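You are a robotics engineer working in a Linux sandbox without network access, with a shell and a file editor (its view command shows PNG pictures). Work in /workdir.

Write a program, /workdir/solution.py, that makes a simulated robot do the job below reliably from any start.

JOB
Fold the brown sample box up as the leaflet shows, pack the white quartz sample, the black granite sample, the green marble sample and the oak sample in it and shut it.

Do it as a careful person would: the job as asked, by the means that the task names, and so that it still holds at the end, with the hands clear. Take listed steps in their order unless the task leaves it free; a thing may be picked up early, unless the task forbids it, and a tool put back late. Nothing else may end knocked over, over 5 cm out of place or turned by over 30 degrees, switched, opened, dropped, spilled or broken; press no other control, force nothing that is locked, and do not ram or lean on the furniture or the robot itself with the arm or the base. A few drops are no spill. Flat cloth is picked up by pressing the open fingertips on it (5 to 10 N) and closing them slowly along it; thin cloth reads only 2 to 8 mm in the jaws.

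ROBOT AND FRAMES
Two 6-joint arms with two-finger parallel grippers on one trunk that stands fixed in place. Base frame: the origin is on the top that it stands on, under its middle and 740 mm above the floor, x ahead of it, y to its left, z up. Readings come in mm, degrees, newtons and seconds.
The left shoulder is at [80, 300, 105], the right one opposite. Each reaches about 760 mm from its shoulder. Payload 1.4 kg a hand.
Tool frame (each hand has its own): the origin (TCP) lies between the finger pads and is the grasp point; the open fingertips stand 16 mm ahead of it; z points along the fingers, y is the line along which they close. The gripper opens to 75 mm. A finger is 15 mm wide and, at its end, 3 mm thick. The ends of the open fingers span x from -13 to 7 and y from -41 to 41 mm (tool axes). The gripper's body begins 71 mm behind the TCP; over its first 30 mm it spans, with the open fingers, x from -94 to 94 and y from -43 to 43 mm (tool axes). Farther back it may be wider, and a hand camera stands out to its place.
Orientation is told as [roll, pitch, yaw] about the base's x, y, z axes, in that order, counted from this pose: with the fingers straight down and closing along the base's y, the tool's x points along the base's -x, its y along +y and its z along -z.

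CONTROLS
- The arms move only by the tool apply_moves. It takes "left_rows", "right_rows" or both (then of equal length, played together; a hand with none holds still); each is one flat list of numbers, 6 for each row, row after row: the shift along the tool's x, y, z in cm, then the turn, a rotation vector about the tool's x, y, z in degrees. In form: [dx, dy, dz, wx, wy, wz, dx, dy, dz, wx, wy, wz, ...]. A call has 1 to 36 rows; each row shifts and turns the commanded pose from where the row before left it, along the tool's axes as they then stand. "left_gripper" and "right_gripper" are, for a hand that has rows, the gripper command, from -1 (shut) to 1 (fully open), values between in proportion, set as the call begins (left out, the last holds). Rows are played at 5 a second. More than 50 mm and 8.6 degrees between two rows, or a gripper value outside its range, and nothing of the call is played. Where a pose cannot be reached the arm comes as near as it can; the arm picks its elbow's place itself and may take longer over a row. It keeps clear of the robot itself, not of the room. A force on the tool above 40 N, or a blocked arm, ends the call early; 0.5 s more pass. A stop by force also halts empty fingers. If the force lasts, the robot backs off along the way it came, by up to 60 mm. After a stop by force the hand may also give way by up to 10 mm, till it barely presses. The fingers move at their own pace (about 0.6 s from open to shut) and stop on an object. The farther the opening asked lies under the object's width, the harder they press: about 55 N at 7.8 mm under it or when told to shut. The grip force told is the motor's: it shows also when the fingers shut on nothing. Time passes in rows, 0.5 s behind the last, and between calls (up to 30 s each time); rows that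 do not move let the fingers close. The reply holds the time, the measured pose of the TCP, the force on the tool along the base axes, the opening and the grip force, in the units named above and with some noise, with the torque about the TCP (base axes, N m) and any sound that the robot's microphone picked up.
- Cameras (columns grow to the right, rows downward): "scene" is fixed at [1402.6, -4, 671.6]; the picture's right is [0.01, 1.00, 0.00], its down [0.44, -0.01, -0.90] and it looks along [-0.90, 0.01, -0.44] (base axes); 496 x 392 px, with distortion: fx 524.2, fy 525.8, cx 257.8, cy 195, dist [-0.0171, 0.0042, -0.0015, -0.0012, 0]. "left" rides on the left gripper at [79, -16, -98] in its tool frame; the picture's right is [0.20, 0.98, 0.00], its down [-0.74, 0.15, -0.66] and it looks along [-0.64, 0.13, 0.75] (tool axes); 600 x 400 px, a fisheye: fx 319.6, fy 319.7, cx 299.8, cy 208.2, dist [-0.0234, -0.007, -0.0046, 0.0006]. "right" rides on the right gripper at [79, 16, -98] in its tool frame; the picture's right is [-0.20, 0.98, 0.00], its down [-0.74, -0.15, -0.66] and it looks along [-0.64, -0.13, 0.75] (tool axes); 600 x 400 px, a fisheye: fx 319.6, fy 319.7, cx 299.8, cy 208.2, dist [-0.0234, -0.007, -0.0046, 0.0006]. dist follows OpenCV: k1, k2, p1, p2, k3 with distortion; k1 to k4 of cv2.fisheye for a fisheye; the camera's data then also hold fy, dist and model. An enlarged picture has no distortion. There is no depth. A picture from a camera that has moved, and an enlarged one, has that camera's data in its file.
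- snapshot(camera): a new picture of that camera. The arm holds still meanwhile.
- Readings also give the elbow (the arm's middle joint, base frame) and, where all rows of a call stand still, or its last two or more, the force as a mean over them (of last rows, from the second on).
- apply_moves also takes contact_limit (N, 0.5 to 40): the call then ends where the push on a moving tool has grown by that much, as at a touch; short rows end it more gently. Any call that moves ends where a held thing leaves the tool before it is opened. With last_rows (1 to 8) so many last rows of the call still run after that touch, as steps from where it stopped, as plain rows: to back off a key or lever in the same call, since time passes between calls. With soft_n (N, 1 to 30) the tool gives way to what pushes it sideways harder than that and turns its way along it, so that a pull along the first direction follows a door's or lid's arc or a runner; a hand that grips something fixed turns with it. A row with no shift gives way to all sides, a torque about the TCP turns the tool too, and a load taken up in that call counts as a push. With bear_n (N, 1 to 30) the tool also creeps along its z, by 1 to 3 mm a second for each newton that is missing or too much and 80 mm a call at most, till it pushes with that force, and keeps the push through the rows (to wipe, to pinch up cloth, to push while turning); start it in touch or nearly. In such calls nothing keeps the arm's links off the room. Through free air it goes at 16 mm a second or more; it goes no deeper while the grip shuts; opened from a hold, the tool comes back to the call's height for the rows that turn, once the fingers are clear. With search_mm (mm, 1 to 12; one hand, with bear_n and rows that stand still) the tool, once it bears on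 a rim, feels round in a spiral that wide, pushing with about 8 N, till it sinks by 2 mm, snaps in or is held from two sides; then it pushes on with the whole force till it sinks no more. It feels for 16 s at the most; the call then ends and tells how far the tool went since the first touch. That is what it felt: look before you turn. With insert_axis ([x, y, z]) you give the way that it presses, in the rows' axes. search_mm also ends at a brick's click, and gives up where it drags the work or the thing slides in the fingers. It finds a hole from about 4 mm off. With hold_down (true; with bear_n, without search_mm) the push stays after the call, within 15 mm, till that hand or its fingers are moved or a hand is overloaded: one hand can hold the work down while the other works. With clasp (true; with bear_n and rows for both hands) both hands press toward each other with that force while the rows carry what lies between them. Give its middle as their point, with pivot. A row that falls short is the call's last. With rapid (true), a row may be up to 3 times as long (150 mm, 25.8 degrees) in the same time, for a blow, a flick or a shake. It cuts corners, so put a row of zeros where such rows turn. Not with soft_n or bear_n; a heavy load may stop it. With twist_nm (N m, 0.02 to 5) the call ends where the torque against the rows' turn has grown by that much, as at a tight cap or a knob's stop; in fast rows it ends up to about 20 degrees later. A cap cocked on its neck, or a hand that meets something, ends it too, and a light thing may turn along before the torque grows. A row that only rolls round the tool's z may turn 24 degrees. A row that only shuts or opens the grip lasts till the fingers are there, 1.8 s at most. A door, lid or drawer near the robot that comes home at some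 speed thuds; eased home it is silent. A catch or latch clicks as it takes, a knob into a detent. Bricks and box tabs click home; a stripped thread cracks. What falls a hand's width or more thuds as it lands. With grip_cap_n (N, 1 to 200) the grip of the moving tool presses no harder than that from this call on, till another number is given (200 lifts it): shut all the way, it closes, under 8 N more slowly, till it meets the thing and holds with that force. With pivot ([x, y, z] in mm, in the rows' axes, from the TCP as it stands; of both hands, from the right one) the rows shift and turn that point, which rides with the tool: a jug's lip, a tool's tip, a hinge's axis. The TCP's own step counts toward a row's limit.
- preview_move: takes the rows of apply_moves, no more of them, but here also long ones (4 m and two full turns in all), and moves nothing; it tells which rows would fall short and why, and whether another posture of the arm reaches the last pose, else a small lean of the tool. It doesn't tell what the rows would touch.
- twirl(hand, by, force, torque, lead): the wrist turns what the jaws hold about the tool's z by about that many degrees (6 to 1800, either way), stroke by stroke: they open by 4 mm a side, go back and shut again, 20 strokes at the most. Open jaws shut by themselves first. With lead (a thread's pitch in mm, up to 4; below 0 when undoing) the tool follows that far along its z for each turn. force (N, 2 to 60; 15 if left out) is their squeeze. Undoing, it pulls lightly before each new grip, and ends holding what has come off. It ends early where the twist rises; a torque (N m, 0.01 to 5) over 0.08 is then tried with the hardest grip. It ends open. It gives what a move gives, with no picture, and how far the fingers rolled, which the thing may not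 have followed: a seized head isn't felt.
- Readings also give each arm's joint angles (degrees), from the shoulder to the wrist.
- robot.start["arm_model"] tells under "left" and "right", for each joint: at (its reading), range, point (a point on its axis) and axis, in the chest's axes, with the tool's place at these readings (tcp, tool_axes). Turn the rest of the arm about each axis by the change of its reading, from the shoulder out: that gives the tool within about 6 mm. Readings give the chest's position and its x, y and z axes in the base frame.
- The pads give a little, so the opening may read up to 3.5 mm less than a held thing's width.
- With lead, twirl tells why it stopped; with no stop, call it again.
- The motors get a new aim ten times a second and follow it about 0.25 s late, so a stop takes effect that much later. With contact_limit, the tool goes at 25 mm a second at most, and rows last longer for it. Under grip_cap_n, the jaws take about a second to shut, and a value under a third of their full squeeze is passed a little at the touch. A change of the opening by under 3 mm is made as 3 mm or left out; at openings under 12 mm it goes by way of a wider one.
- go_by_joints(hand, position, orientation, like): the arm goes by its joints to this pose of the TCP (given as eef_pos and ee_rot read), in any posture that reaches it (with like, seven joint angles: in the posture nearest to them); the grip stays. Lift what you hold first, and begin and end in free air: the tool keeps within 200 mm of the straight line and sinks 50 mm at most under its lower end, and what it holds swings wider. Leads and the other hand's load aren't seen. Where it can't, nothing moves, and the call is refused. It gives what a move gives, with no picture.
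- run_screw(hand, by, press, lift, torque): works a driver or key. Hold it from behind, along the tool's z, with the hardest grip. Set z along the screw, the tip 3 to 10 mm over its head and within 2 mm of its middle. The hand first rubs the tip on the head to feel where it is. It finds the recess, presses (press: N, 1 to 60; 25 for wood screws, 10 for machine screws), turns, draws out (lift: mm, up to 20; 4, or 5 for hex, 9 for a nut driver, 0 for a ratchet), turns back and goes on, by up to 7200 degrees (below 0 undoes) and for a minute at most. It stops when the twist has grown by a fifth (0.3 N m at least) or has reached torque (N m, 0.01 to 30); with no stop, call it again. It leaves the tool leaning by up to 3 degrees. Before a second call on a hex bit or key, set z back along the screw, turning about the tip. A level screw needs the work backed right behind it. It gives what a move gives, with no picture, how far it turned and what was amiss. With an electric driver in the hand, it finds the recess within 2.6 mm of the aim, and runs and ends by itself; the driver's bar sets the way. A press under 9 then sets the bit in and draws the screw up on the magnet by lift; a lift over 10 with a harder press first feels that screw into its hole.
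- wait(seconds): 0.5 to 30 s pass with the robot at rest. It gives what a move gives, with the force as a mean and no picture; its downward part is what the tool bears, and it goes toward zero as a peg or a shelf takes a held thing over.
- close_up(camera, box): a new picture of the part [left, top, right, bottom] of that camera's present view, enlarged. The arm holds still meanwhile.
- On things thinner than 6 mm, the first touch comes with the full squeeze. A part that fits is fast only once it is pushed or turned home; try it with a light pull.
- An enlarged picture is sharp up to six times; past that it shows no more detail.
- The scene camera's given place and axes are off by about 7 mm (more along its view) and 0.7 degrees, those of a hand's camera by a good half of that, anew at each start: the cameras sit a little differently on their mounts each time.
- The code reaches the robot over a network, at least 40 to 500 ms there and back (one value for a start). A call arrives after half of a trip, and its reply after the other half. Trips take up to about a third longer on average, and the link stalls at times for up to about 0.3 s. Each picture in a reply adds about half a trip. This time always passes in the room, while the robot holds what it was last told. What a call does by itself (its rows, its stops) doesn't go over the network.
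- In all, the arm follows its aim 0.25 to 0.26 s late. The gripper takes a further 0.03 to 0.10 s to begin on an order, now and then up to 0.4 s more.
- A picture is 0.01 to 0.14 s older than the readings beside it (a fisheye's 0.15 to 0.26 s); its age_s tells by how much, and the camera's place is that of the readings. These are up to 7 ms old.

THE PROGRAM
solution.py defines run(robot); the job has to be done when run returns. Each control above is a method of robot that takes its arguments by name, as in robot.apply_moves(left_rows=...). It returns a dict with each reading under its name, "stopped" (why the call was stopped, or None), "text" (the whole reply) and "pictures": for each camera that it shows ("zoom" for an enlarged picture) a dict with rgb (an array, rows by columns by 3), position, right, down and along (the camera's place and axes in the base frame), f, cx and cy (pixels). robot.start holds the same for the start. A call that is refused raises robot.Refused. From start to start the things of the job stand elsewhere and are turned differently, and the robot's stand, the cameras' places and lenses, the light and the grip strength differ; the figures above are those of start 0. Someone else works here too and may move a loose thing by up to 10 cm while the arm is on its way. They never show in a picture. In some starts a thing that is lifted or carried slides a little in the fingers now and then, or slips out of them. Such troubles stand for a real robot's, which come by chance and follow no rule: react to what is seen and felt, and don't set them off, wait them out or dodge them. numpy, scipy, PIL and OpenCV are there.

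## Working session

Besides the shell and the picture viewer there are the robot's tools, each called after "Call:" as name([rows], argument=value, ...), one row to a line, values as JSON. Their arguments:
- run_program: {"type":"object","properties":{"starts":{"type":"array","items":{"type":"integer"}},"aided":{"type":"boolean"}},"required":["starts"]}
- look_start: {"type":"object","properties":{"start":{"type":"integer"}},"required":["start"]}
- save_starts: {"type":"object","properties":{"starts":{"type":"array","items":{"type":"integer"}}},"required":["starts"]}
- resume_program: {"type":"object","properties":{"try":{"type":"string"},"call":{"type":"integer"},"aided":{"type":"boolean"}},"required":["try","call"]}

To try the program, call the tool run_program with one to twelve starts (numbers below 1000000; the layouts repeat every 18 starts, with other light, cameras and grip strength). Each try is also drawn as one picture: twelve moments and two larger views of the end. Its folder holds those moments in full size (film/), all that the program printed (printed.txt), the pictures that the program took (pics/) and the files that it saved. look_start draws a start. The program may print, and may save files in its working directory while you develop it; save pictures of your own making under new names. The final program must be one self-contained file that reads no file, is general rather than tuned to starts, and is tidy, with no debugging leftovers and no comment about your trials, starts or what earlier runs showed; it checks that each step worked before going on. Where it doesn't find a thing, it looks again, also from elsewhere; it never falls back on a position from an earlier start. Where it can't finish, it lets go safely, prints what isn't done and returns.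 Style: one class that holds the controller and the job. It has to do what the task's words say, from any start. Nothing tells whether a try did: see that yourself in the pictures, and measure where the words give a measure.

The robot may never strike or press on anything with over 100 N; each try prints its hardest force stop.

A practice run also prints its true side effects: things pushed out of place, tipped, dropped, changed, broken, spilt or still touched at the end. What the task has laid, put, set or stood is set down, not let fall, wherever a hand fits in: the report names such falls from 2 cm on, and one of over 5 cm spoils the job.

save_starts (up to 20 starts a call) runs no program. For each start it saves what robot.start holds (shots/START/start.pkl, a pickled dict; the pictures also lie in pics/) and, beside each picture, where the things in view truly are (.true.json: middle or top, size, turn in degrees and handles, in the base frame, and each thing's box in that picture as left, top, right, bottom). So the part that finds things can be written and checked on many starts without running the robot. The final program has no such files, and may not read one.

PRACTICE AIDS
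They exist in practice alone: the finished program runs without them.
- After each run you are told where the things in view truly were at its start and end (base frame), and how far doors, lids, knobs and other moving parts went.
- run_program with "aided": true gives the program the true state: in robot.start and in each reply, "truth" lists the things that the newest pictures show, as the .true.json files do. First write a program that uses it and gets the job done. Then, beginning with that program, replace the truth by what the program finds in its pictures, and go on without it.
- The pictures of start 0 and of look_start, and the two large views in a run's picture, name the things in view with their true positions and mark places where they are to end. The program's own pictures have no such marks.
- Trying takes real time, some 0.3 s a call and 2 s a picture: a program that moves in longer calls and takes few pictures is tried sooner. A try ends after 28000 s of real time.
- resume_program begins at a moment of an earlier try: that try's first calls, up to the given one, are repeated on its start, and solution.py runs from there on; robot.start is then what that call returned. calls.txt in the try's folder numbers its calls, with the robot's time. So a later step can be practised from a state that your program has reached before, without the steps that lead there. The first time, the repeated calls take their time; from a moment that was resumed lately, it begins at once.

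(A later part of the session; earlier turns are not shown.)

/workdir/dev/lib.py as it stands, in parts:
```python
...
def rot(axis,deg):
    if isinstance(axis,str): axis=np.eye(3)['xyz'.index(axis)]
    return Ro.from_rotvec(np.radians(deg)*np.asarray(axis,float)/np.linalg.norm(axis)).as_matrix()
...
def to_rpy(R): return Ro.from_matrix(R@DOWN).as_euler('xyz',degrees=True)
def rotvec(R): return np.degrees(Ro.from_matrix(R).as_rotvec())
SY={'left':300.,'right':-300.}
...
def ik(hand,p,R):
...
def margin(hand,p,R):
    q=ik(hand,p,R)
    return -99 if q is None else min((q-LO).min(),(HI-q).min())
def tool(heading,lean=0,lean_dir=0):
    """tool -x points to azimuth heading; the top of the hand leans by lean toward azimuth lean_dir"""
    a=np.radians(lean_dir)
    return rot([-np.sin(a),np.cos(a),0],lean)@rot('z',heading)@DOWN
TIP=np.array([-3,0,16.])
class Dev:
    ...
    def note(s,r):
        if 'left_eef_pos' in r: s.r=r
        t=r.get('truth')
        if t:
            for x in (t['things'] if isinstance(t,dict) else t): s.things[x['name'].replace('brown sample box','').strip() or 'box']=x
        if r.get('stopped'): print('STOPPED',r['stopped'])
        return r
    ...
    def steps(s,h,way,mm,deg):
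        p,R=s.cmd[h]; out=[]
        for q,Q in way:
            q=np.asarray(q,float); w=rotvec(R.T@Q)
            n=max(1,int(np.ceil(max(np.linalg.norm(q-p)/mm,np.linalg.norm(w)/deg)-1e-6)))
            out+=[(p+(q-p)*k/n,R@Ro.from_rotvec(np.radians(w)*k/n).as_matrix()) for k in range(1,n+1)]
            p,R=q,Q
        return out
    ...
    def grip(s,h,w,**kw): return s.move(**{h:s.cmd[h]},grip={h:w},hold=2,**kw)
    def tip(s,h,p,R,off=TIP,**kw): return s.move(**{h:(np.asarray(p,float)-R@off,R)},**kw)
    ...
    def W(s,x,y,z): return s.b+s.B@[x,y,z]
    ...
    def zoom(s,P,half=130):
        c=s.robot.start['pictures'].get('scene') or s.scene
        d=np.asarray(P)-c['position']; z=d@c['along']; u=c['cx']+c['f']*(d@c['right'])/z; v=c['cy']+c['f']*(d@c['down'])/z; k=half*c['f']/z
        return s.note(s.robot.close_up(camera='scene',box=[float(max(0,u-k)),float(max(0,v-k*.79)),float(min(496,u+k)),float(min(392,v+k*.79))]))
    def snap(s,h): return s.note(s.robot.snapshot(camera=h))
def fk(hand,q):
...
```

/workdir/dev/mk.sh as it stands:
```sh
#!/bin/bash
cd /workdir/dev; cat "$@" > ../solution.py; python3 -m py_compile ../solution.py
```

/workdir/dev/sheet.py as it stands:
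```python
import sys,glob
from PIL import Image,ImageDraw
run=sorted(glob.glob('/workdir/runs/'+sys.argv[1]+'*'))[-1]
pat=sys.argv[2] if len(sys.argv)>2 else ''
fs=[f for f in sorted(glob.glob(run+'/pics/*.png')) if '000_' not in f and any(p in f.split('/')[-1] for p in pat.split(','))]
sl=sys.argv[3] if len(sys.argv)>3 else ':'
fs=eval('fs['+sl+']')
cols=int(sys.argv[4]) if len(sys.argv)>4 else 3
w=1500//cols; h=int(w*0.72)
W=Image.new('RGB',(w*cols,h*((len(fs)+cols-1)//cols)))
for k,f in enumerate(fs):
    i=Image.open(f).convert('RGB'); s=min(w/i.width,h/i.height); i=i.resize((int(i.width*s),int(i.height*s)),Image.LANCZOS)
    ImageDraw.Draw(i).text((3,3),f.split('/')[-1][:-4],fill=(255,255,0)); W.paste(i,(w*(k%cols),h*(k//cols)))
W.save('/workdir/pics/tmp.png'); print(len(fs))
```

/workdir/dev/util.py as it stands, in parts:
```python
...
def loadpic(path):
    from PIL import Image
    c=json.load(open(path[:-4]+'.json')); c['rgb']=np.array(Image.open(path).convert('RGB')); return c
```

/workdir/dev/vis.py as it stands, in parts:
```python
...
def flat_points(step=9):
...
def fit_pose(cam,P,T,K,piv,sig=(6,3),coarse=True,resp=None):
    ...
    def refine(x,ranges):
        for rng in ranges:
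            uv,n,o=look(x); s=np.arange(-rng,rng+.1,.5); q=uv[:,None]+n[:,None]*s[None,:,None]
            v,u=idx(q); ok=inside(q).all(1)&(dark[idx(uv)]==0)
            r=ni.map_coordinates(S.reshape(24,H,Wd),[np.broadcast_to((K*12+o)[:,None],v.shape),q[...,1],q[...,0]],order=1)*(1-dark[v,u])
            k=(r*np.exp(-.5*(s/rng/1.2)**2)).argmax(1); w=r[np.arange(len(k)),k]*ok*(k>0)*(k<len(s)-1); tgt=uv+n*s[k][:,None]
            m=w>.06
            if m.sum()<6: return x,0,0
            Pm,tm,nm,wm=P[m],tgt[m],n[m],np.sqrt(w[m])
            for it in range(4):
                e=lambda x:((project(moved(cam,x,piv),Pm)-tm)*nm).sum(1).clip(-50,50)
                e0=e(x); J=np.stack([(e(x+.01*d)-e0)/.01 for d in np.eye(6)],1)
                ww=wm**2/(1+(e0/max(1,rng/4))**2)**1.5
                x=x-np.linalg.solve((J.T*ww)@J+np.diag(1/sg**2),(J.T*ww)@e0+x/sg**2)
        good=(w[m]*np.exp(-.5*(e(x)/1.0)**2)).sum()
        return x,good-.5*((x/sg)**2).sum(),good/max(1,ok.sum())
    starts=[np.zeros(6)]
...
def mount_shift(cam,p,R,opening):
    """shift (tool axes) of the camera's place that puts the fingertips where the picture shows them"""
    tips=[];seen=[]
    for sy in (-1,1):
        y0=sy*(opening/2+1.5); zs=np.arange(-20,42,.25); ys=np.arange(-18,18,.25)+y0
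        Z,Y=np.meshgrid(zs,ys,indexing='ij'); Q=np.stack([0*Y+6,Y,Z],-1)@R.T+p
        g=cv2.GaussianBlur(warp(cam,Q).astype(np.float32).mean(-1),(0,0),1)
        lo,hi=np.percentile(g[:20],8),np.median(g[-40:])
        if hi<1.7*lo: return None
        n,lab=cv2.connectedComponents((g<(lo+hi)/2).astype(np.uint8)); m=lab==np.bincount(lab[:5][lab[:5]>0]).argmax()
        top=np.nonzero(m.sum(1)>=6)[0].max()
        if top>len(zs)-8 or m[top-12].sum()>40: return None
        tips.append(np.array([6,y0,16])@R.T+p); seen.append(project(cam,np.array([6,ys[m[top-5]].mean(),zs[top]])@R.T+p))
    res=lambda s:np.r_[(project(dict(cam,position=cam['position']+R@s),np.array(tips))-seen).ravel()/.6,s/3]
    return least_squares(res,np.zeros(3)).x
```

```bash
cd /workdir/dev
sed -i 's/np.stack(\[0\*Y+6,Y,Z\],-1)/np.stack([0*Y+7,Y,Z],-1)/; s/np.array(\[6,y0,16\])/np.array([7,y0,16.5])/; s/np.array(\[6,ys\[m\[top-5\]\]/np.array([7,ys[m[top-5]]/' vis.py
python3 - <<'E'
s=open('vis.py').read()
s=s.replace("if m.sum()<6: return x,0,0","if m.sum()<6: return x,0,0,np.zeros((6,6))").replace("good/max(1,ok.sum())","good/max(1,ok.sum()),(J.T*ww)@J")
open('vis.py','w').write(s)
E
cat > cal.py <<'E'
class Cal(Dev):
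    """commands and poses in the true frame"""
    def __init__(s,robot):
        s.x=np.zeros(15); s.C=np.diag(np.r_[[1.5,1,1,1.5,2,2.5]*2,1,1,.5]**2); s.mount={h:None for h in SY}
        s.robot=robot; s.r=robot.start; s.things={}; s.note(robot.start); s.raw={h:s.read(h) for h in SY}; s.calls=0
    def off(s,h): return s.x[:6] if h=='left' else s.x[6:12]
    def read(s,h): return Dev.pose(s,h)
    def true(s,h,p,R,off=None): return fk(h,ik(h,p,R)+(s.off(h) if off is None else off))
    def toraw(s,h,p,R):
        q=ik(h,p,R)
        if q is None: raise RuntimeError(f'unreachable {h} {p}')
        return fk(h,q-s.off(h))
    def pose(s,h): return s.true(h,*s.read(h))
    @property
    def cmd(s): return {h:s.true(h,*s.raw[h]) for h in SY}
    def sync(s):
        for h in SY:
            p,R=s.read(h); s.note(s.robot.go_by_joints(hand=h,position=[float(v) for v in p+[0,0,10]],orientation=[float(v) for v in to_rpy(R)])); s.raw[h]=(p+[0,0,10],R)
    def move(s,left=None,right=None,mm=30,deg=7,grip=None,hold=0,**kw):
        ways={h:[s.toraw(h,*x) for x in s.steps(h,w if isinstance(w,list) else [w],mm,deg)] for h,w in (('left',left),('right',right)) if w is not None}
        n=max(len(w) for w in ways.values())+hold
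        for h,w in ways.items():
            w+=[w[-1]]*(n-len(w)); m=min(margin(h,*x) for x in w)
            if m<0: print('UNREACHABLE',h,m,[ik(h,*x) for x in w if margin(h,*x)<0][:1])
        for a in range(0,n,36):
            args={}
            for h,w in ways.items():
                p,R=s.raw[h]; rows=[]
                for q,Q in w[a:a+36]:
                    rows+=list(R.T@(q-p)/10)+list(rotvec(R.T@Q)); p,R=q,Q
                args[h+'_rows']=[round(float(v),4) for v in rows]; s.raw[h]=(p,R)
                if grip and h in grip: args[h+'_gripper']=float(grip[h]/37.5-1)
            r=s.note(s.robot.apply_moves(**args,**kw))
            if 'short' in r['text']: print([l for l in r['text'].split('\n') if 'short' in l])
            if r['stopped']:
                for h in ways: s.raw[h]=s.read(h)
                break
        return r
    def jmove(s,h,p,R,**kw):
        a,b=ik(h,*s.cmd[h]),ik(h,p,R); n=int(max(abs(b-a))/4)+1; p0=s.cmd[h][0]
        return s.move(**{h:[(p0+(p-p0)*k/n,fk(h,a+(b-a)*k/n)[1]) for k in range(1,n+1)]},**kw)
    def boxframe(s):
        b=s.things['box']; s.x[12:]=[*b['centre'][:2],b['yaw']]
    @property
    def yaw(s): return s.x[14]
    @property
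    def B(s): return rot('z',s.x[14])
    @property
    def b(s): return np.r_[s.x[12:14],0]
    def camera(s,h,pic,x=None):
        p,R=s.read(h); pt,Rt=s.true(h,p,R); D=Rt@R.T; m=s.mount[h] if s.mount[h] is not None else np.zeros(3)
        return dict(pic,position=pt+D@(pic['position']-p)+Rt@m,**{k:D@pic[k] for k in ('right','down','along')})
    def see(s,h,keep=None,wide=False):
        pic=s.snap(h)['pictures'][h]
        if s.mount[h] is None: s.mount[h]=mount_shift(pic,*s.read(h),s.r[h+'_opening']); print('mount',s.mount[h])
        P,T,K,I=flat_points()
        if keep is not None: m=keep(P); P,T,K=P[m],T[m],K[m]
        cam=s.camera(h,pic); p,R=s.pose(h); q=ik(h,*s.read(h))
        x,sc,fr,H=fit_pose(cam,P@s.B.T+s.b,T@s.B.T,K,p,sig=(7,3) if wide else (4,1.5))
        def pred(y):
            pp,RR=fk(h,q+(y[:6] if h=='left' else y[6:12])); Z=s.B@rot('z',y[14]).T
            return np.r_[Z@(pp-np.r_[y[12:14],0])+s.b-p,rotvec(Z@RR@R.T)]
        J=np.stack([pred(s.x+.01*e)/.01 for e in np.eye(15)],1)
        N=np.linalg.inv(H/4+np.eye(6)*1e-4)+np.diag([.7,.7,.7,.3,.3,.3])**2
        G=s.C@J.T@np.linalg.inv(J@s.C@J.T+N); s.x=s.x+G@x; s.C=s.C-G@J@s.C
        print('see',h,x,round(sc),round(fr,2),'off',s.off(h),'box',s.x[12:])
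    def loc(s,h,off=TIP,tag=''):
        p,R=s.pose(h); c,C=s.cmd[h]
        print(tag,h[0],'t',s.r['time_s'],'tip',(p+R@off-s.b)@s.B,'cmd',(c+C@off-s.b)@s.B,'drot',rotvec(R@C.T)@s.B,'F',np.array(s.r[h+'_wrist_force'])@s.B,'op',s.r[h+'_opening'])
    def angles(s,tag=''): print('   ',tag,{k:round(v['now']) for k,v in s.things.items() if 'now' in v and abs(v['now'])>0.5},'box',s.things['box']['centre'],s.things['box']['yaw'],s.things['box']['tilt'])
E
cat > e5.py <<'E'
def run(robot):
    d=Cal(robot); d.boxframe(); d.sync()
    L,Rr='left','right'
    R=tool(d.yaw-90,10,d.yaw+180); off=np.array([-3,-37.5,16])
    d.jmove(Rr,d.W(-40,0,120),tool(d.yaw-50)); d.see(Rr,wide=True)
    d.tip(Rr,d.W(-135,0,60),R,off); d.see(Rr)
    RL=tool(d.yaw-90,28,d.yaw)
    d.jmove(L,d.W(90,0,110),RL); d.see(L,wide=True)
    d.tip(L,d.W(55,0,10),RL,grip={L:0}); d.tip(L,d.W(55,0,-12),RL,mm=10); d.loc(L)
    d.tip(Rr,d.W(-128,0,10),R,off); d.see(Rr); d.loc(Rr,off)
    d.tip(Rr,d.W(-128,0,-3),R,off); d.loc(Rr,off)
    P=d.W(-100,0,20)
    d.tip(Rr,d.W(-98,0,-1),R,off,mm=5); d.loc(Rr,off); d.zoom(P,70)
    for x,z in ((-98,2),(-98,4),(-98,6),(-98,9),(-98,12),(-98,18),(-98,22),(-85,25)):
        d.tip(Rr,d.W(x,0,z),R,off,mm=2); d.loc(Rr,off); d.angles()
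        if z in (4,9,22): d.zoom(P,70)
    for x in (-78,-65,-55,-45,-35):
        d.tip(Rr,d.W(x,0,25),R,off,mm=5); d.angles(x)
        d.tip(Rr,d.W(-125,0,25),R,off,mm=15); d.angles('back')
    d.zoom(P,90)
    for i in range(2):
        d.note(robot.wait(seconds=10)); d.angles()
E
./mk.sh lib.py vis.py cal.py e5.py
```

```text
(no output)
```

Call:
run_program(starts=[6], aided=true)

```text
start 6: the program ran to its end; ended at 78 s after 39 calls; force stops 0; side effects: sample box is still touched; picture: runs/010_start6/film.png
truly, at the start (base frame, mm): brown sample box middle [239.0, -90.0, 2.0], turned 73.0 degrees; white quartz sample middle [400.0, 159.0, 14.0], turned -176.0 degrees; brown sample box inside top [237.0, -89.0, 3.0], turned 73.0 degrees; black granite sample middle [308.0, 244.0, 14.0], turned -176.0 degrees; green marble sample middle [321.0, 148.0, 14.0], turned -168.0 degrees; oak sample middle [388.0, 254.0, 14.0], turned -175.0 degrees; blue sample tray middle [354.0, 201.0, 6.0], turned -172.0 degrees; brown sample box left front ear middle [307.0, -216.0, 2.0], turned to -0.0 degrees (shut 90.0, open 0.0); brown sample box inner wall middle [387.0, -135.0, 2.0], turned to -0.0 degrees (shut 90.0, open 0.0); brown sample box wall top middle [361.0, -127.0, 2.0], turned to -0.0 degrees (shut 90.0, open 0.0); brown sample box front wall middle [335.0, -119.0, 2.0], turned to -0.0 degrees (shut 90.0, open 0.0); brown sample box left side middle [209.0, -186.0, 2.0], turned to -0.0 degrees (shut 90.0, open 0.0); brown sample box right front ear middle [366.0, -24.0, 2.0], turned to -0.0 degrees (shut 90.0, open 0.0); brown sample box right side middle [268.0, 6.0, 2.0], turned to -0.0 degrees (shut 90.0, open 0.0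); brown sample box left back ear middle [114.0, -157.0, 2.0], turned to 0.0 degrees (shut 90.0, open 0.0); brown sample box right back ear middle [172.0, 35.0, 2.0], turned to 0.0 degrees (shut 90.0, open 0.0)
truly, at the end (base frame, mm): brown sample box middle [238.0, -93.0, 2.0], turned 73.0 degrees; white quartz sample middle [400.0, 159.0, 14.0], turned -176.0 degrees; brown sample box inside top [237.0, -93.0, 3.0], turned 73.0 degrees; black granite sample middle [308.0, 244.0, 14.0], turned -176.0 degrees; green marble sample middle [321.0, 148.0, 14.0], turned -168.0 degrees; oak sample middle [388.0, 254.0, 14.0], turned -175.0 degrees; brown sample box right side middle [268.0, 3.0, 2.0], turned to 0.0 degrees (shut 90.0, open 0.0); brown sample box left side middle [208.0, -189.0, 2.0], turned to 0.0 degrees (shut 90.0, open 0.0); brown sample box right back ear middle [172.0, 32.0, 2.0], turned to 0.0 degrees (shut 90.0, open 0.0); brown sample box right front ear middle [366.0, -28.0, 2.0], turned to 0.0 degrees (shut 90.0, open 0.0); brown sample box left back ear middle [113.0, -160.0, 2.0], turned to 0.0 degrees (shut 90.0, open 0.0); brown sample box left front ear middle [306.0, -220.0, 2.0], turned to -0.0 degrees (shut 90.0, open 0.0); brown sample box back wall middle [142.0, -63.0, 2.0], turned to 0.0 degrees (shut 90.0, open 0.0); brown sample box front wall middle [334.0, -123.0, 2.0], turned to 0.0 degrees (shut 90.0, open 0.0); brown sample box wall top middle [361.0, -131.0, 2.0], turned to -0.0 degrees (shut 90.0, open 0.0); brown sample box inner wall middle [386.0, -139.0, 2.0], turned to -0.0 degrees (shut 90.0, open 0.0)
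truly, parts that move: brown sample box left front ear turns from 90 (shut) to 0 (open) degrees: -0 at the start, -0 to -0 on the way, -0 at the end; brown sample box inner wall turns from 90 (shut) to 0 (open) degrees: -0 at the start, -0 to -0 on the way, -0 at the end; brown sample box wall top turns from 90 (shut) to 0 (open) degrees: -0 at the start, -0 to -0 on the way, -0 at the end; brown sample box front wall turns from 90 (shut) to 0 (open) degrees: -0 at the start, -0 to -0 on the way, 0 at the end; brown sample box left side turns from 90 (shut) to 0 (open) degrees: -0 at the start, -0 to -0 on the way, 0 at the end; brown sample box right front ear turns from 90 (shut) to 0 (open) degrees: -0 at the start, -0 to -0 on the way, 0 at the end; brown sample box right side turns from 90 (shut) to 0 (open) degrees: -0 at the start, -0 to -0 on the way, 0 at the end; brown sample box left back ear turns from 90 (shut) to 0 (open) degrees: 0 at the start, 0 to 0 on the way, 0 at the end
.6] 86 0.48 off [-0.9  2.   1.  -0.8  0.2 -2.3] box [238.7 -90.   72.9]
see right [ 3.1  3.9 -2.2  0.1  0.4  0.3] 68 0.48 off [-0.4  2.1  1.  -0.8  0.1 -1.5] box [237.7 -91.   72.6]
mount [ 3.8 -6.1  3.1]
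see left [ 2.5 -1.1 -4.4  2.4 -1.4 -1. ] 67 0.47 off [-0.9  0.6 -0.4  0.   2.5  0.4] box [237.5 -90.7  72.7]
 l t 17.1 tip [53.8 -1.2  2.4] cmd [ 55.   0. -12.] drot [-0.5  1.1 -0. ] F [ 2.1 -1.   7.5] op 0.0
see right [ 6.7  3.8 -1.6  0.2  0.3  0.3] 57 0.5 off [ 0.   2.6  0.5 -0.6 -0.1 -0.7] box [236.5 -91.2  72.3]
 r t 18.1 tip [-125.    -3.3   12.1] cmd [-125.7   -1.4   10.8] drot [-0.3 -0.1 -0.2] F [-0.6  0.4  2.3] op 75.0
 r t 20.0 tip [-127.7   -0.7   -1.4] cmd [-128.    0.   -3.] drot [-0.2  0.1 -0.2] F [-0.7  0.2  2.6] op 75.0
 r t 22.1 tip [-100.3    0.    -1.7] cmd [-98.  -0.  -1.] drot [ 0.4 -0.2  0. ] F [-1.7  1.4 -0.1] op 75.0
 r t 23.4 tip [-98.9   0.6   0.6] cmd [-98.  -0.   2.] drot [ 0.4 -0.1  0. ] F [ 0.3 -0.6 -1.1] op 75.0
     {} box [239.0, -92.0, 2.0] 73.0 0
 r t 24.2 tip [-99.    0.2   2.2] cmd [-98.  -0.   4.] drot [ 0.5 -0.1  0. ] F [-0.6 -1.4 -0.6] op 75.0
     {} box [239.0, -92.0, 2.0] 73.0 0
 r t 25.4 tip [-98.3   0.3   5. ] cmd [-98.  -0.   6.] drot [ 0.3 -0.2  0. ] F [-0.5 -0.4 -1. ] op 75.0
     {} box [238.0, -92.0, 2.0] 73.0 0
 r t 26.5 tip [-98.4   0.    7.8] cmd [-98.  -0.   9.] drot [ 0.3 -0.2 -0.1] F [ 2.6 -2.5  0.2] op 75.0
     {} box [238.0, -92.0, 2.0] 73.0 0
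 r t 27.8 tip [-98.7   0.6  10.4] cmd [-98.   0.  12.] drot [ 0.4 -0.1  0. ] F [-1.   0.2 -1.2] op 75.0
     {} box [238.0, -92.0, 2.0] 73.0 0
 r t 29.1 tip [-98.8   0.7  17.1] cmd [-98.   0.  18.] drot [ 0.4 -0.1 -0.1] F [-2.2  3.4 -2.3] op 75.0
     {} box [238.0, -92.0, 2.0] 73.0 0
 r t 30.1 tip [-99.2   1.1  21. ] cmd [-98.  -0.  22.] drot [ 0.4 -0.1 -0.1] F [-0.4  0.1 -0.9] op 75.0
     {} box [238.0, -92.0, 2.0] 73.0 0
 r t 32.5 tip [-85.4  -0.7  25.5] cmd [-85.   0.  25.] drot [ 0.2 -0.3  0. ] F [-1.7 -0.  -1. ] op 75.0
     {} box [238.0, -92.0, 2.0] 73.0 0
    -78 {} box [238.0, -92.0, 2.0] 73.0 0
    back {} box [238.0, -92.0, 2.0] 73.0 0
    -65 {} box [238.0, -93.0, 2.0] 73.0 0
    back {} box [238.0, -93.0, 2.0] 73.0 0
    -55 {} box [238.0, -93.0, 2.0] 73.0 0
    back {} box [238.0, -93.0, 2.0] 73.0 0
    -45 {} box [238.0, -93.0, 2.0] 73.0 0
    back {} box [238.0, -93.0, 2.0] 73.0 0
    -35 {} box [238.0, -93.0, 2.0] 73.0 0
    back {} box [238.0, -93.0, 2.0] 73.0 0
     {} box [238.0, -93.0, 2.0] 73.0 0
     {} box [238.0, -93.0, 2.0] 73.0 0
```

```bash
cd /workdir; head -24 runs/010_start6/printed.txt | cut -c1-220; python3 dev/sheet.py 010 "zoom" 0:9
```

```text
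mount [  3.4  -2.9 -12.3]
see right [  3.8  -4.2 -12.   -1.3   2.    1.6] 86 0.48 off [-0.9  2.   1.  -0.8  0.2 -2.3] box [238.7 -90.   72.9]
see right [ 3.1  3.9 -2.2  0.1  0.4  0.3] 68 0.48 off [-0.4  2.1  1.  -0.8  0.1 -1.5] box [237.7 -91.   72.6]
mount [ 3.8 -6.1  3.1]
see left [ 2.5 -1.1 -4.4  2.4 -1.4 -1. ] 67 0.47 off [-0.9  0.6 -0.4  0.   2.5  0.4] box [237.5 -90.7  72.7]
 l t 17.1 tip [53.8 -1.2  2.4] cmd [ 55.   0. -12.] drot [-0.5  1.1 -0. ] F [ 2.1 -1.   7.5] op 0.0
see right [ 6.7  3.8 -1.6  0.2  0.3  0.3] 57 0.5 off [ 0.   2.6  0.5 -0.6 -0.1 -0.7] box [236.5 -91.2  72.3]
 r t 18.1 tip [-125.    -3.3   12.1] cmd [-125.7   -1.4   10.8] drot [-0.3 -0.1 -0.2] F [-0.6  0.4  2.3] op 75.0
 r t 20.0 tip [-127.7   -0.7   -1.4] cmd [-128.    0.   -3.] drot [-0.2  0.1 -0.2] F [-0.7  0.2  2.6] op 75.0
 r t 22.1 tip [-100.3    0.    -1.7] cmd [-98.  -0.  -1.] drot [ 0.4 -0.2  0. ] F [-1.7  1.4 -0.1] op 75.0
 r t 23.4 tip [-98.9   0.6   0.6] cmd [-98.  -0.   2.] drot [ 0.4 -0.1  0. ] F [ 0.3 -0.6 -1.1] op 75.0
     {} box [239.0, -92.0, 2.0] 73.0 0
 r t 24.2 tip [-99.    0.2   2.2] cmd [-98.  -0.   4.] drot [ 0.5 -0.1  0. ] F [-0.6 -1.4 -0.6] op 75.0
     {} box [239.0, -92.0, 2.0] 73.0 0
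 r t 25.4 tip [-98.3   0.3   5. ] cmd [-98.  -0.   6.] drot [ 0.3 -0.2  0. ] F [-0.5 -0.4 -1. ] op 75.0
     {} box [238.0, -92.0, 2.0] 73.0 0
 r t 26.5 tip [-98.4   0.    7.8] cmd [-98.  -0.   9.] drot [ 0.3 -0.2 -0.1] F [ 2.6 -2.5  0.2] op 75.0
     {} box [238.0, -92.0, 2.0] 73.0 0
 r t 27.8 tip [-98.7   0.6  10.4] cmd [-98.   0.  12.] drot [ 0.4 -0.1  0. ] F [-1.   0.2 -1.2] op 75.0
     {} box [238.0, -92.0, 2.0] 73.0 0
 r t 29.1 tip [-98.8   0.7  17.1] cmd [-98.   0.  18.] drot [ 0.4 -0.1 -0.1] F [-2.2  3.4 -2.3] op 75.0
     {} box [238.0, -92.0, 2.0] 73.0 0
 r t 30.1 tip [-99.2   1.1  21. ] cmd [-98.  -0.  22.] drot [ 0.4 -0.1 -0.1] F [-0.4  0.1 -0.9] op 75.0
     {} box [238.0, -92.0, 2.0] 73.0 0
5
```

View /workdir/pics/tmp.png

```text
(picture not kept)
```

```bash
cd /workdir/dev; ls ../runs/010_start6/pics | grep png | tr '\n' ' '; cat > t_tip2.py <<'E'
exec(open('lib.py').read()); exec(open('vis.py').read())
from util import loadpic
from PIL import Image
import glob
out=[]
for f in sorted(glob.glob('/workdir/runs/010_start6/pics/*t.png'))[2:]:
    c=loadpic(f); out.append(cv2.resize(c['rgb'][110:260,150:480],None,fx=2,fy=2,interpolation=cv2.INTER_CUBIC))
Image.fromarray(np.vstack([np.hstack(out[:2]),np.hstack(out[2:4])])).save('/workdir/pics/tmp.png')
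E
python3 t_tip2.py
```

```text
000_left.png 000_right.png 000_scene.png 004_right.png 007_right.png 010_left.png 014_right.png 018_zoom.png 021_zoom.png 025_zoom.png 029_zoom.png 046_zoom.png 
```

View /workdir/pics/tmp.png

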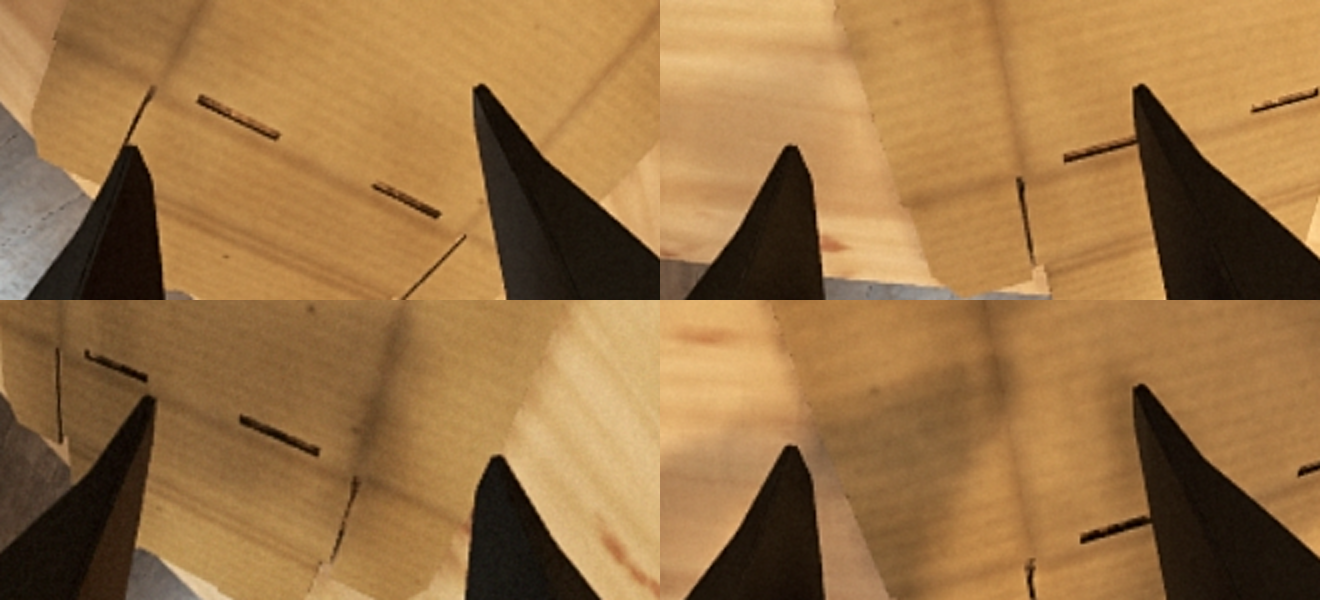

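```bash
cd /workdir/dev; python3 - <<'E'
s=open('cal.py').read()
s=s.replace("""    def see(s,h,keep=None,wide=False):
        pic=s.snap(h)['pictures'][h]
        if s.mount[h] is None: s.mount[h]=mount_shift(pic,*s.read(h),s.r[h+'_opening']); print('mount',s.mount[h])
""","""    def calibrate(s,h,poses):
        shots=[]
        for p,R in poses:
            s.jmove(h,p,R,hold=1); r=s.snap(h); shots.append((r['pictures'][h],s.r))
        pic=dict(shots[-1][0],rgb=np.max([a['rgb'] for a,b in shots],0))
        s.mount[h]=mount_shift(pic,*s.read(h),s.r[h+'_opening']); print('mount',s.mount[h])
        for k,(pic,r) in enumerate(shots):
            s.r=r; s.see(h,wide=k==0,pic=pic)
    def see(s,h,keep=None,wide=False,pic=None):
        pic=pic or s.snap(h)['pictures'][h]
""")
open('cal.py','w').write(s)
s=open('e5.py').read()
s=s.replace("d.jmove(Rr,d.W(-40,0,120),tool(d.yaw-50)); d.see(Rr,wide=True)","d.calibrate(Rr,[(d.W(-40,0,120),tool(d.yaw-50)),(d.W(0,30,90),tool(d.yaw-110)),(d.W(-40,30,80),tool(d.yaw))])")
s=s.replace("d.tip(Rr,d.W(-135,0,60),R,off); d.see(Rr)","d.tip(Rr,d.W(-175,0,60),R,off)")
s=s.replace("d.jmove(L,d.W(90,0,110),RL); d.see(L,wide=True)","d.calibrate(L,[(d.W(90,0,120),tool(d.yaw-150)),(d.W(70,0,80),tool(d.yaw-100)),(d.W(70,0,70),RL)])")
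open('e5.py','w').write(s)
E
./mk.sh lib.py vis.py cal.py e5.py
```

```text
(no output)
```

Call:
run_program(starts=[6], aided=true)

```text
start 6: the program ran to its end; ended at 97 s after 46 calls; force stops 0; side effects: sample box is still touched; picture: runs/011_start6/film.png
truly, at the start (base frame, mm): brown sample box middle [239.0, -90.0, 2.0], turned 73.0 degrees; white quartz sample middle [400.0, 159.0, 14.0], turned -176.0 degrees; brown sample box inside top [237.0, -89.0, 3.0], turned 73.0 degrees; black granite sample middle [308.0, 244.0, 14.0], turned -176.0 degrees; green marble sample middle [321.0, 148.0, 14.0], turned -168.0 degrees; oak sample middle [388.0, 254.0, 14.0], turned -175.0 degrees; blue sample tray middle [354.0, 201.0, 6.0], turned -172.0 degrees; brown sample box left front ear middle [307.0, -216.0, 2.0], turned to -0.0 degrees (shut 90.0, open 0.0); brown sample box inner wall middle [387.0, -135.0, 2.0], turned to -0.0 degrees (shut 90.0, open 0.0); brown sample box wall top middle [361.0, -127.0, 2.0], turned to -0.0 degrees (shut 90.0, open 0.0); brown sample box front wall middle [335.0, -119.0, 2.0], turned to -0.0 degrees (shut 90.0, open 0.0); brown sample box left side middle [209.0, -186.0, 2.0], turned to -0.0 degrees (shut 90.0, open 0.0); brown sample box right front ear middle [366.0, -24.0, 2.0], turned to -0.0 degrees (shut 90.0, open 0.0); brown sample box right side middle [268.0, 6.0, 2.0], turned to -0.0 degrees (shut 90.0, open 0.0); brown sample box left back ear middle [114.0, -157.0, 2.0], turned to 0.0 degrees (shut 90.0, open 0.0); brown sample box right back ear middle [172.0, 35.0, 2.0], turned to 0.0 degrees (shut 90.0, open 0.0)
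truly, at the end (base frame, mm): brown sample box middle [237.0, -92.0, 2.0], turned 72.0 degrees; white quartz sample middle [400.0, 159.0, 14.0], turned -176.0 degrees; brown sample box inside top [235.0, -91.0, 3.0], turned 72.0 degrees; black granite sample middle [308.0, 244.0, 14.0], turned -176.0 degrees; green marble sample middle [321.0, 148.0, 14.0], turned -168.0 degrees; oak sample middle [388.0, 254.0, 14.0], turned -175.0 degrees; brown sample box right side middle [269.0, 4.0, 2.0], turned to 0.8 degrees (shut 90.0, open 0.0); brown sample box left side middle [205.0, -187.0, 2.0], turned to 0.3 degrees (shut 90.0, open 0.0); brown sample box right back ear middle [174.0, 35.0, 2.0], turned to 0.0 degrees (shut 90.0, open 0.0); brown sample box left back ear middle [110.0, -156.0, 2.0], turned to -0.0 degrees (shut 90.0, open 0.0); brown sample box right front ear middle [366.0, -29.0, 2.0], turned to 0.0 degrees (shut 90.0, open 0.0); brown sample box left front ear middle [303.0, -220.0, 2.0], turned to -0.0 degrees (shut 90.0, open 0.0); brown sample box back wall middle [141.0, -60.0, 2.0], turned to 0.0 degrees (shut 90.0, open 0.0); brown sample box front wall middle [333.0, -124.0, 2.0], turned to 0.0 degrees (shut 90.0, open 0.0); brown sample box wall top middle [359.0, -132.0, 2.0], turned to -0.0 degrees (shut 90.0, open 0.0); brown sample box inner wall middle [384.0, -141.0, 2.0], turned to -0.0 degrees (shut 90.0, open 0.0)
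truly, parts that move: brown sample box left front ear turns from 90 (shut) to 0 (open) degrees: -0 at the start, -0 to -0 on the way, -0 at the end; brown sample box inner wall turns from 90 (shut) to 0 (open) degrees: -0 at the start, -0 to -0 on the way, -0 at the end; brown sample box wall top turns from 90 (shut) to 0 (open) degrees: -0 at the start, -0 to -0 on the way, -0 at the end; brown sample box front wall turns from 90 (shut) to 0 (open) degrees: -0 at the start, -0 to 0.2 on the way, 0 at the end; brown sample box left side turns from 90 (shut) to 0 (open) degrees: -0 at the start, -0 to 6.1 on the way, 0.3 at the end; brown sample box right front ear turns from 90 (shut) to 0 (open) degrees: -0 at the start, -0 to -0 on the way, 0 at the end; brown sample box right side turns from 90 (shut) to 0 (open) degrees: -0 at the start, -0 to 4 on the way, 0.8 at the end; brown sample box left back ear turns from 90 (shut) to 0 (open) degrees: 0 at the start, 0 to 0 on the way, -0 at the end
e right [2.  4.2 0.1 0.1 0.5 0.2] 57 0.5 off [-1.4  1.4 -0.9  1.9  0.3 -2.2] box [236.5 -90.5  72.3]
 r t 36.7 tip [-125.8   -2.    10.6] cmd [-126.2   -0.6   10.2] drot [-0.3 -0.3 -0.1] F [ 0.1 -3.6  1.8] op 75.0
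 r t 38.4 tip [-127.6   -0.4    1.9] cmd [-128.    0.   -3.] drot [ 0.  -0.3 -0.4] F [ 0.5 -1.2  7.8] op 75.0
 r t 40.4 tip [-124.9    0.3    0.8] cmd [-98.   0.  -1.] drot [-1.   5.8  0.8] F [-7.9 -1.2  5.8] op 75.0
 r t 41.8 tip [-123.8    1.     1.1] cmd [-98.   0.   2.] drot [-0.9  5.8  0.6] F [-5.  -2.   3.5] op 75.0
     {} box [239.0, -92.0, 2.0] 73.0 0
 r t 42.6 tip [-123.7    1.     1.1] cmd [-98.   0.   4.] drot [-0.9  5.8  0.6] F [-6.3 -2.1  1.2] op 75.0
     {} box [239.0, -92.0, 2.0] 73.0 0
 r t 43.7 tip [-123.6    1.     1.2] cmd [-98.  -0.   6.] drot [-0.9  5.8  0.5] F [-5.5 -2.2 -0.2] op 75.0
     {} box [239.0, -92.0, 2.0] 73.0 0
 r t 44.8 tip [-123.2    1.4    3.8] cmd [-98.   0.   9.] drot [-0.7  6.   0.4] F [-6.4  3.  -3.5] op 75.0
     {'left side': 2} box [238.0, -92.0, 2.0] 73.0 0
 r t 46.1 tip [-123.3    1.3    6.5] cmd [-98.   0.  12.] drot [-0.6  6.1  0.4] F [-3.5 -0.6 -2.1] op 75.0
     {'left side': 3, 'right side': 1} box [238.0, -91.0, 2.0] 73.0 1
 r t 47.5 tip [-123.1    1.7   12.1] cmd [-98.  -0.  18.] drot [-0.6  6.1  0.3] F [-4.3  0.6 -0.9] op 75.0
     {'left side': 4, 'right side': 2, 'back wall': 1} box [238.0, -91.0, 4.0] 73.0 2
 r t 48.6 tip [-122.8    1.7   15.2] cmd [-98.  -0.  22.] drot [-0.5  6.1  0.3] F [-3.5 -0.8 -5.5] op 75.0
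     {'left side': 4, 'right side': 3, 'back wall': 1} box [238.0, -91.0, 5.0] 73.0 3
 r t 50.9 tip [-121.4    2.5   19.7] cmd [-85.   0.  25.] drot [-0.7  8.3  0.7] F [-8.2 -1.5 -1.7] op 75.0
     {'left side': 6, 'right side': 4, 'back wall': 1} box [238.0, -91.0, 7.0] 72.0 4
    -78 {'left side': 6, 'right side': 4, 'back wall': 1} box [237.0, -90.0, 7.0] 72.0 4
    back {'right side': 1} box [237.0, -90.0, 2.0] 72.0 0
    -65 {'right side': 1} box [237.0, -91.0, 2.0] 72.0 0
    back {'right side': 1} box [237.0, -91.0, 2.0] 72.0 0
    -55 {'right side': 1} box [237.0, -91.0, 2.0] 72.0 0
    back {'right side': 1} box [237.0, -91.0, 2.0] 72.0 0
    -45 {'right side': 1} box [237.0, -91.0, 2.0] 72.0 0
    back {'right side': 1} box [237.0, -91.0, 2.0] 72.0 0
    -35 {'right side': 1} box [237.0, -91.0, 2.0] 72.0 0
    back {'right side': 1} box [237.0, -91.0, 2.0] 72.0 0
     {'right side': 1} box [237.0, -92.0, 2.0] 72.0 0
     {'right side': 1} box [237.0, -92.0, 2.0] 72.0 0
```

```bash
cd /workdir; head -22 runs/011_start6/printed.txt | cut -c1-220; python3 dev/sheet.py 011 "zoom" 0:9
```

```text
mount [ 1.8 -0.8  0. ]
see right [ 3.8 -6.5  0.3 -1.3  2.   1.5] 87 0.48 off [-1.3  0.9 -0.5  1.3  0.3 -2.6] box [238.6 -90.1  72.9]
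see right [ 2.6 -1.5  0.3 -0.9  0.6 -0. ] 77 0.45 off [-1.6  1.2 -0.9  1.7  0.2 -2.7] box [238.3 -90.1  72.6]
see right [ 1.1 -0.2 -0.4 -0.2  0.3  0.3] 100 0.45 off [-1.7  1.3 -0.9  1.8  0.3 -3. ] box [238.3 -90.2  72.7]
mount [ 3.5 -6.   3.6]
see left [ 1.5 -4.8 -0.4  2.1 -2.1 -1.3] 100 0.47 off [-1.3  0.8 -0.7 -0.   2.6 -0.2] box [238.1 -89.7  72.7]
see left [ 1.8  0.3  1.3  0.5  0.4 -0.2] 70 0.47 off [-1.2  0.9 -1.   0.3  2.6  0. ] box [238.  -89.5  72.8]
see left [ 0.9  2.2  0.6  0.5  0.2 -0.3] 60 0.45 off [-1.1  0.9 -0.9  0.3  2.5  0.2] box [238.  -89.7  72.8]
 l t 35.5 tip [53.4 -0.7  2.5] cmd [ 55.   0. -12.] drot [-0.4  0.9 -0. ] F [1.6 0.4 7.1] op 0.0
see right [2.  4.2 0.1 0.1 0.5 0.2] 57 0.5 off [-1.4  1.4 -0.9  1.9  0.3 -2.2] box [236.5 -90.5  72.3]
 r t 36.7 tip [-125.8   -2.    10.6] cmd [-126.2   -0.6   10.2] drot [-0.3 -0.3 -0.1] F [ 0.1 -3.6  1.8] op 75.0
 r t 38.4 tip [-127.6   -0.4    1.9] cmd [-128.    0.   -3.] drot [ 0.  -0.3 -0.4] F [ 0.5 -1.2  7.8] op 75.0
 r t 40.4 tip [-124.9    0.3    0.8] cmd [-98.   0.  -1.] drot [-1.   5.8  0.8] F [-7.9 -1.2  5.8] op 75.0
 r t 41.8 tip [-123.8    1.     1.1] cmd [-98.   0.   2.] drot [-0.9  5.8  0.6] F [-5.  -2.   3.5] op 75.0
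     {} box [239.0, -92.0, 2.0] 73.0 0
 r t 42.6 tip [-123.7    1.     1.1] cmd [-98.   0.   4.] drot [-0.9  5.8  0.6] F [-6.3 -2.1  1.2] op 75.0
     {} box [239.0, -92.0, 2.0] 73.0 0
 r t 43.7 tip [-123.6    1.     1.2] cmd [-98.  -0.   6.] drot [-0.9  5.8  0.5] F [-5.5 -2.2 -0.2] op 75.0
     {} box [239.0, -92.0, 2.0] 73.0 0
 r t 44.8 tip [-123.2    1.4    3.8] cmd [-98.   0.   9.] drot [-0.7  6.   0.4] F [-6.4  3.  -3.5] op 75.0
     {'left side': 2} box [238.0, -92.0, 2.0] 73.0 0
 r t 46.1 tip [-123.3    1.3    6.5] cmd [-98.   0.  12.] drot [-0.6  6.1  0.4] F [-3.5 -0.6 -2.1] op 75.0
5
```

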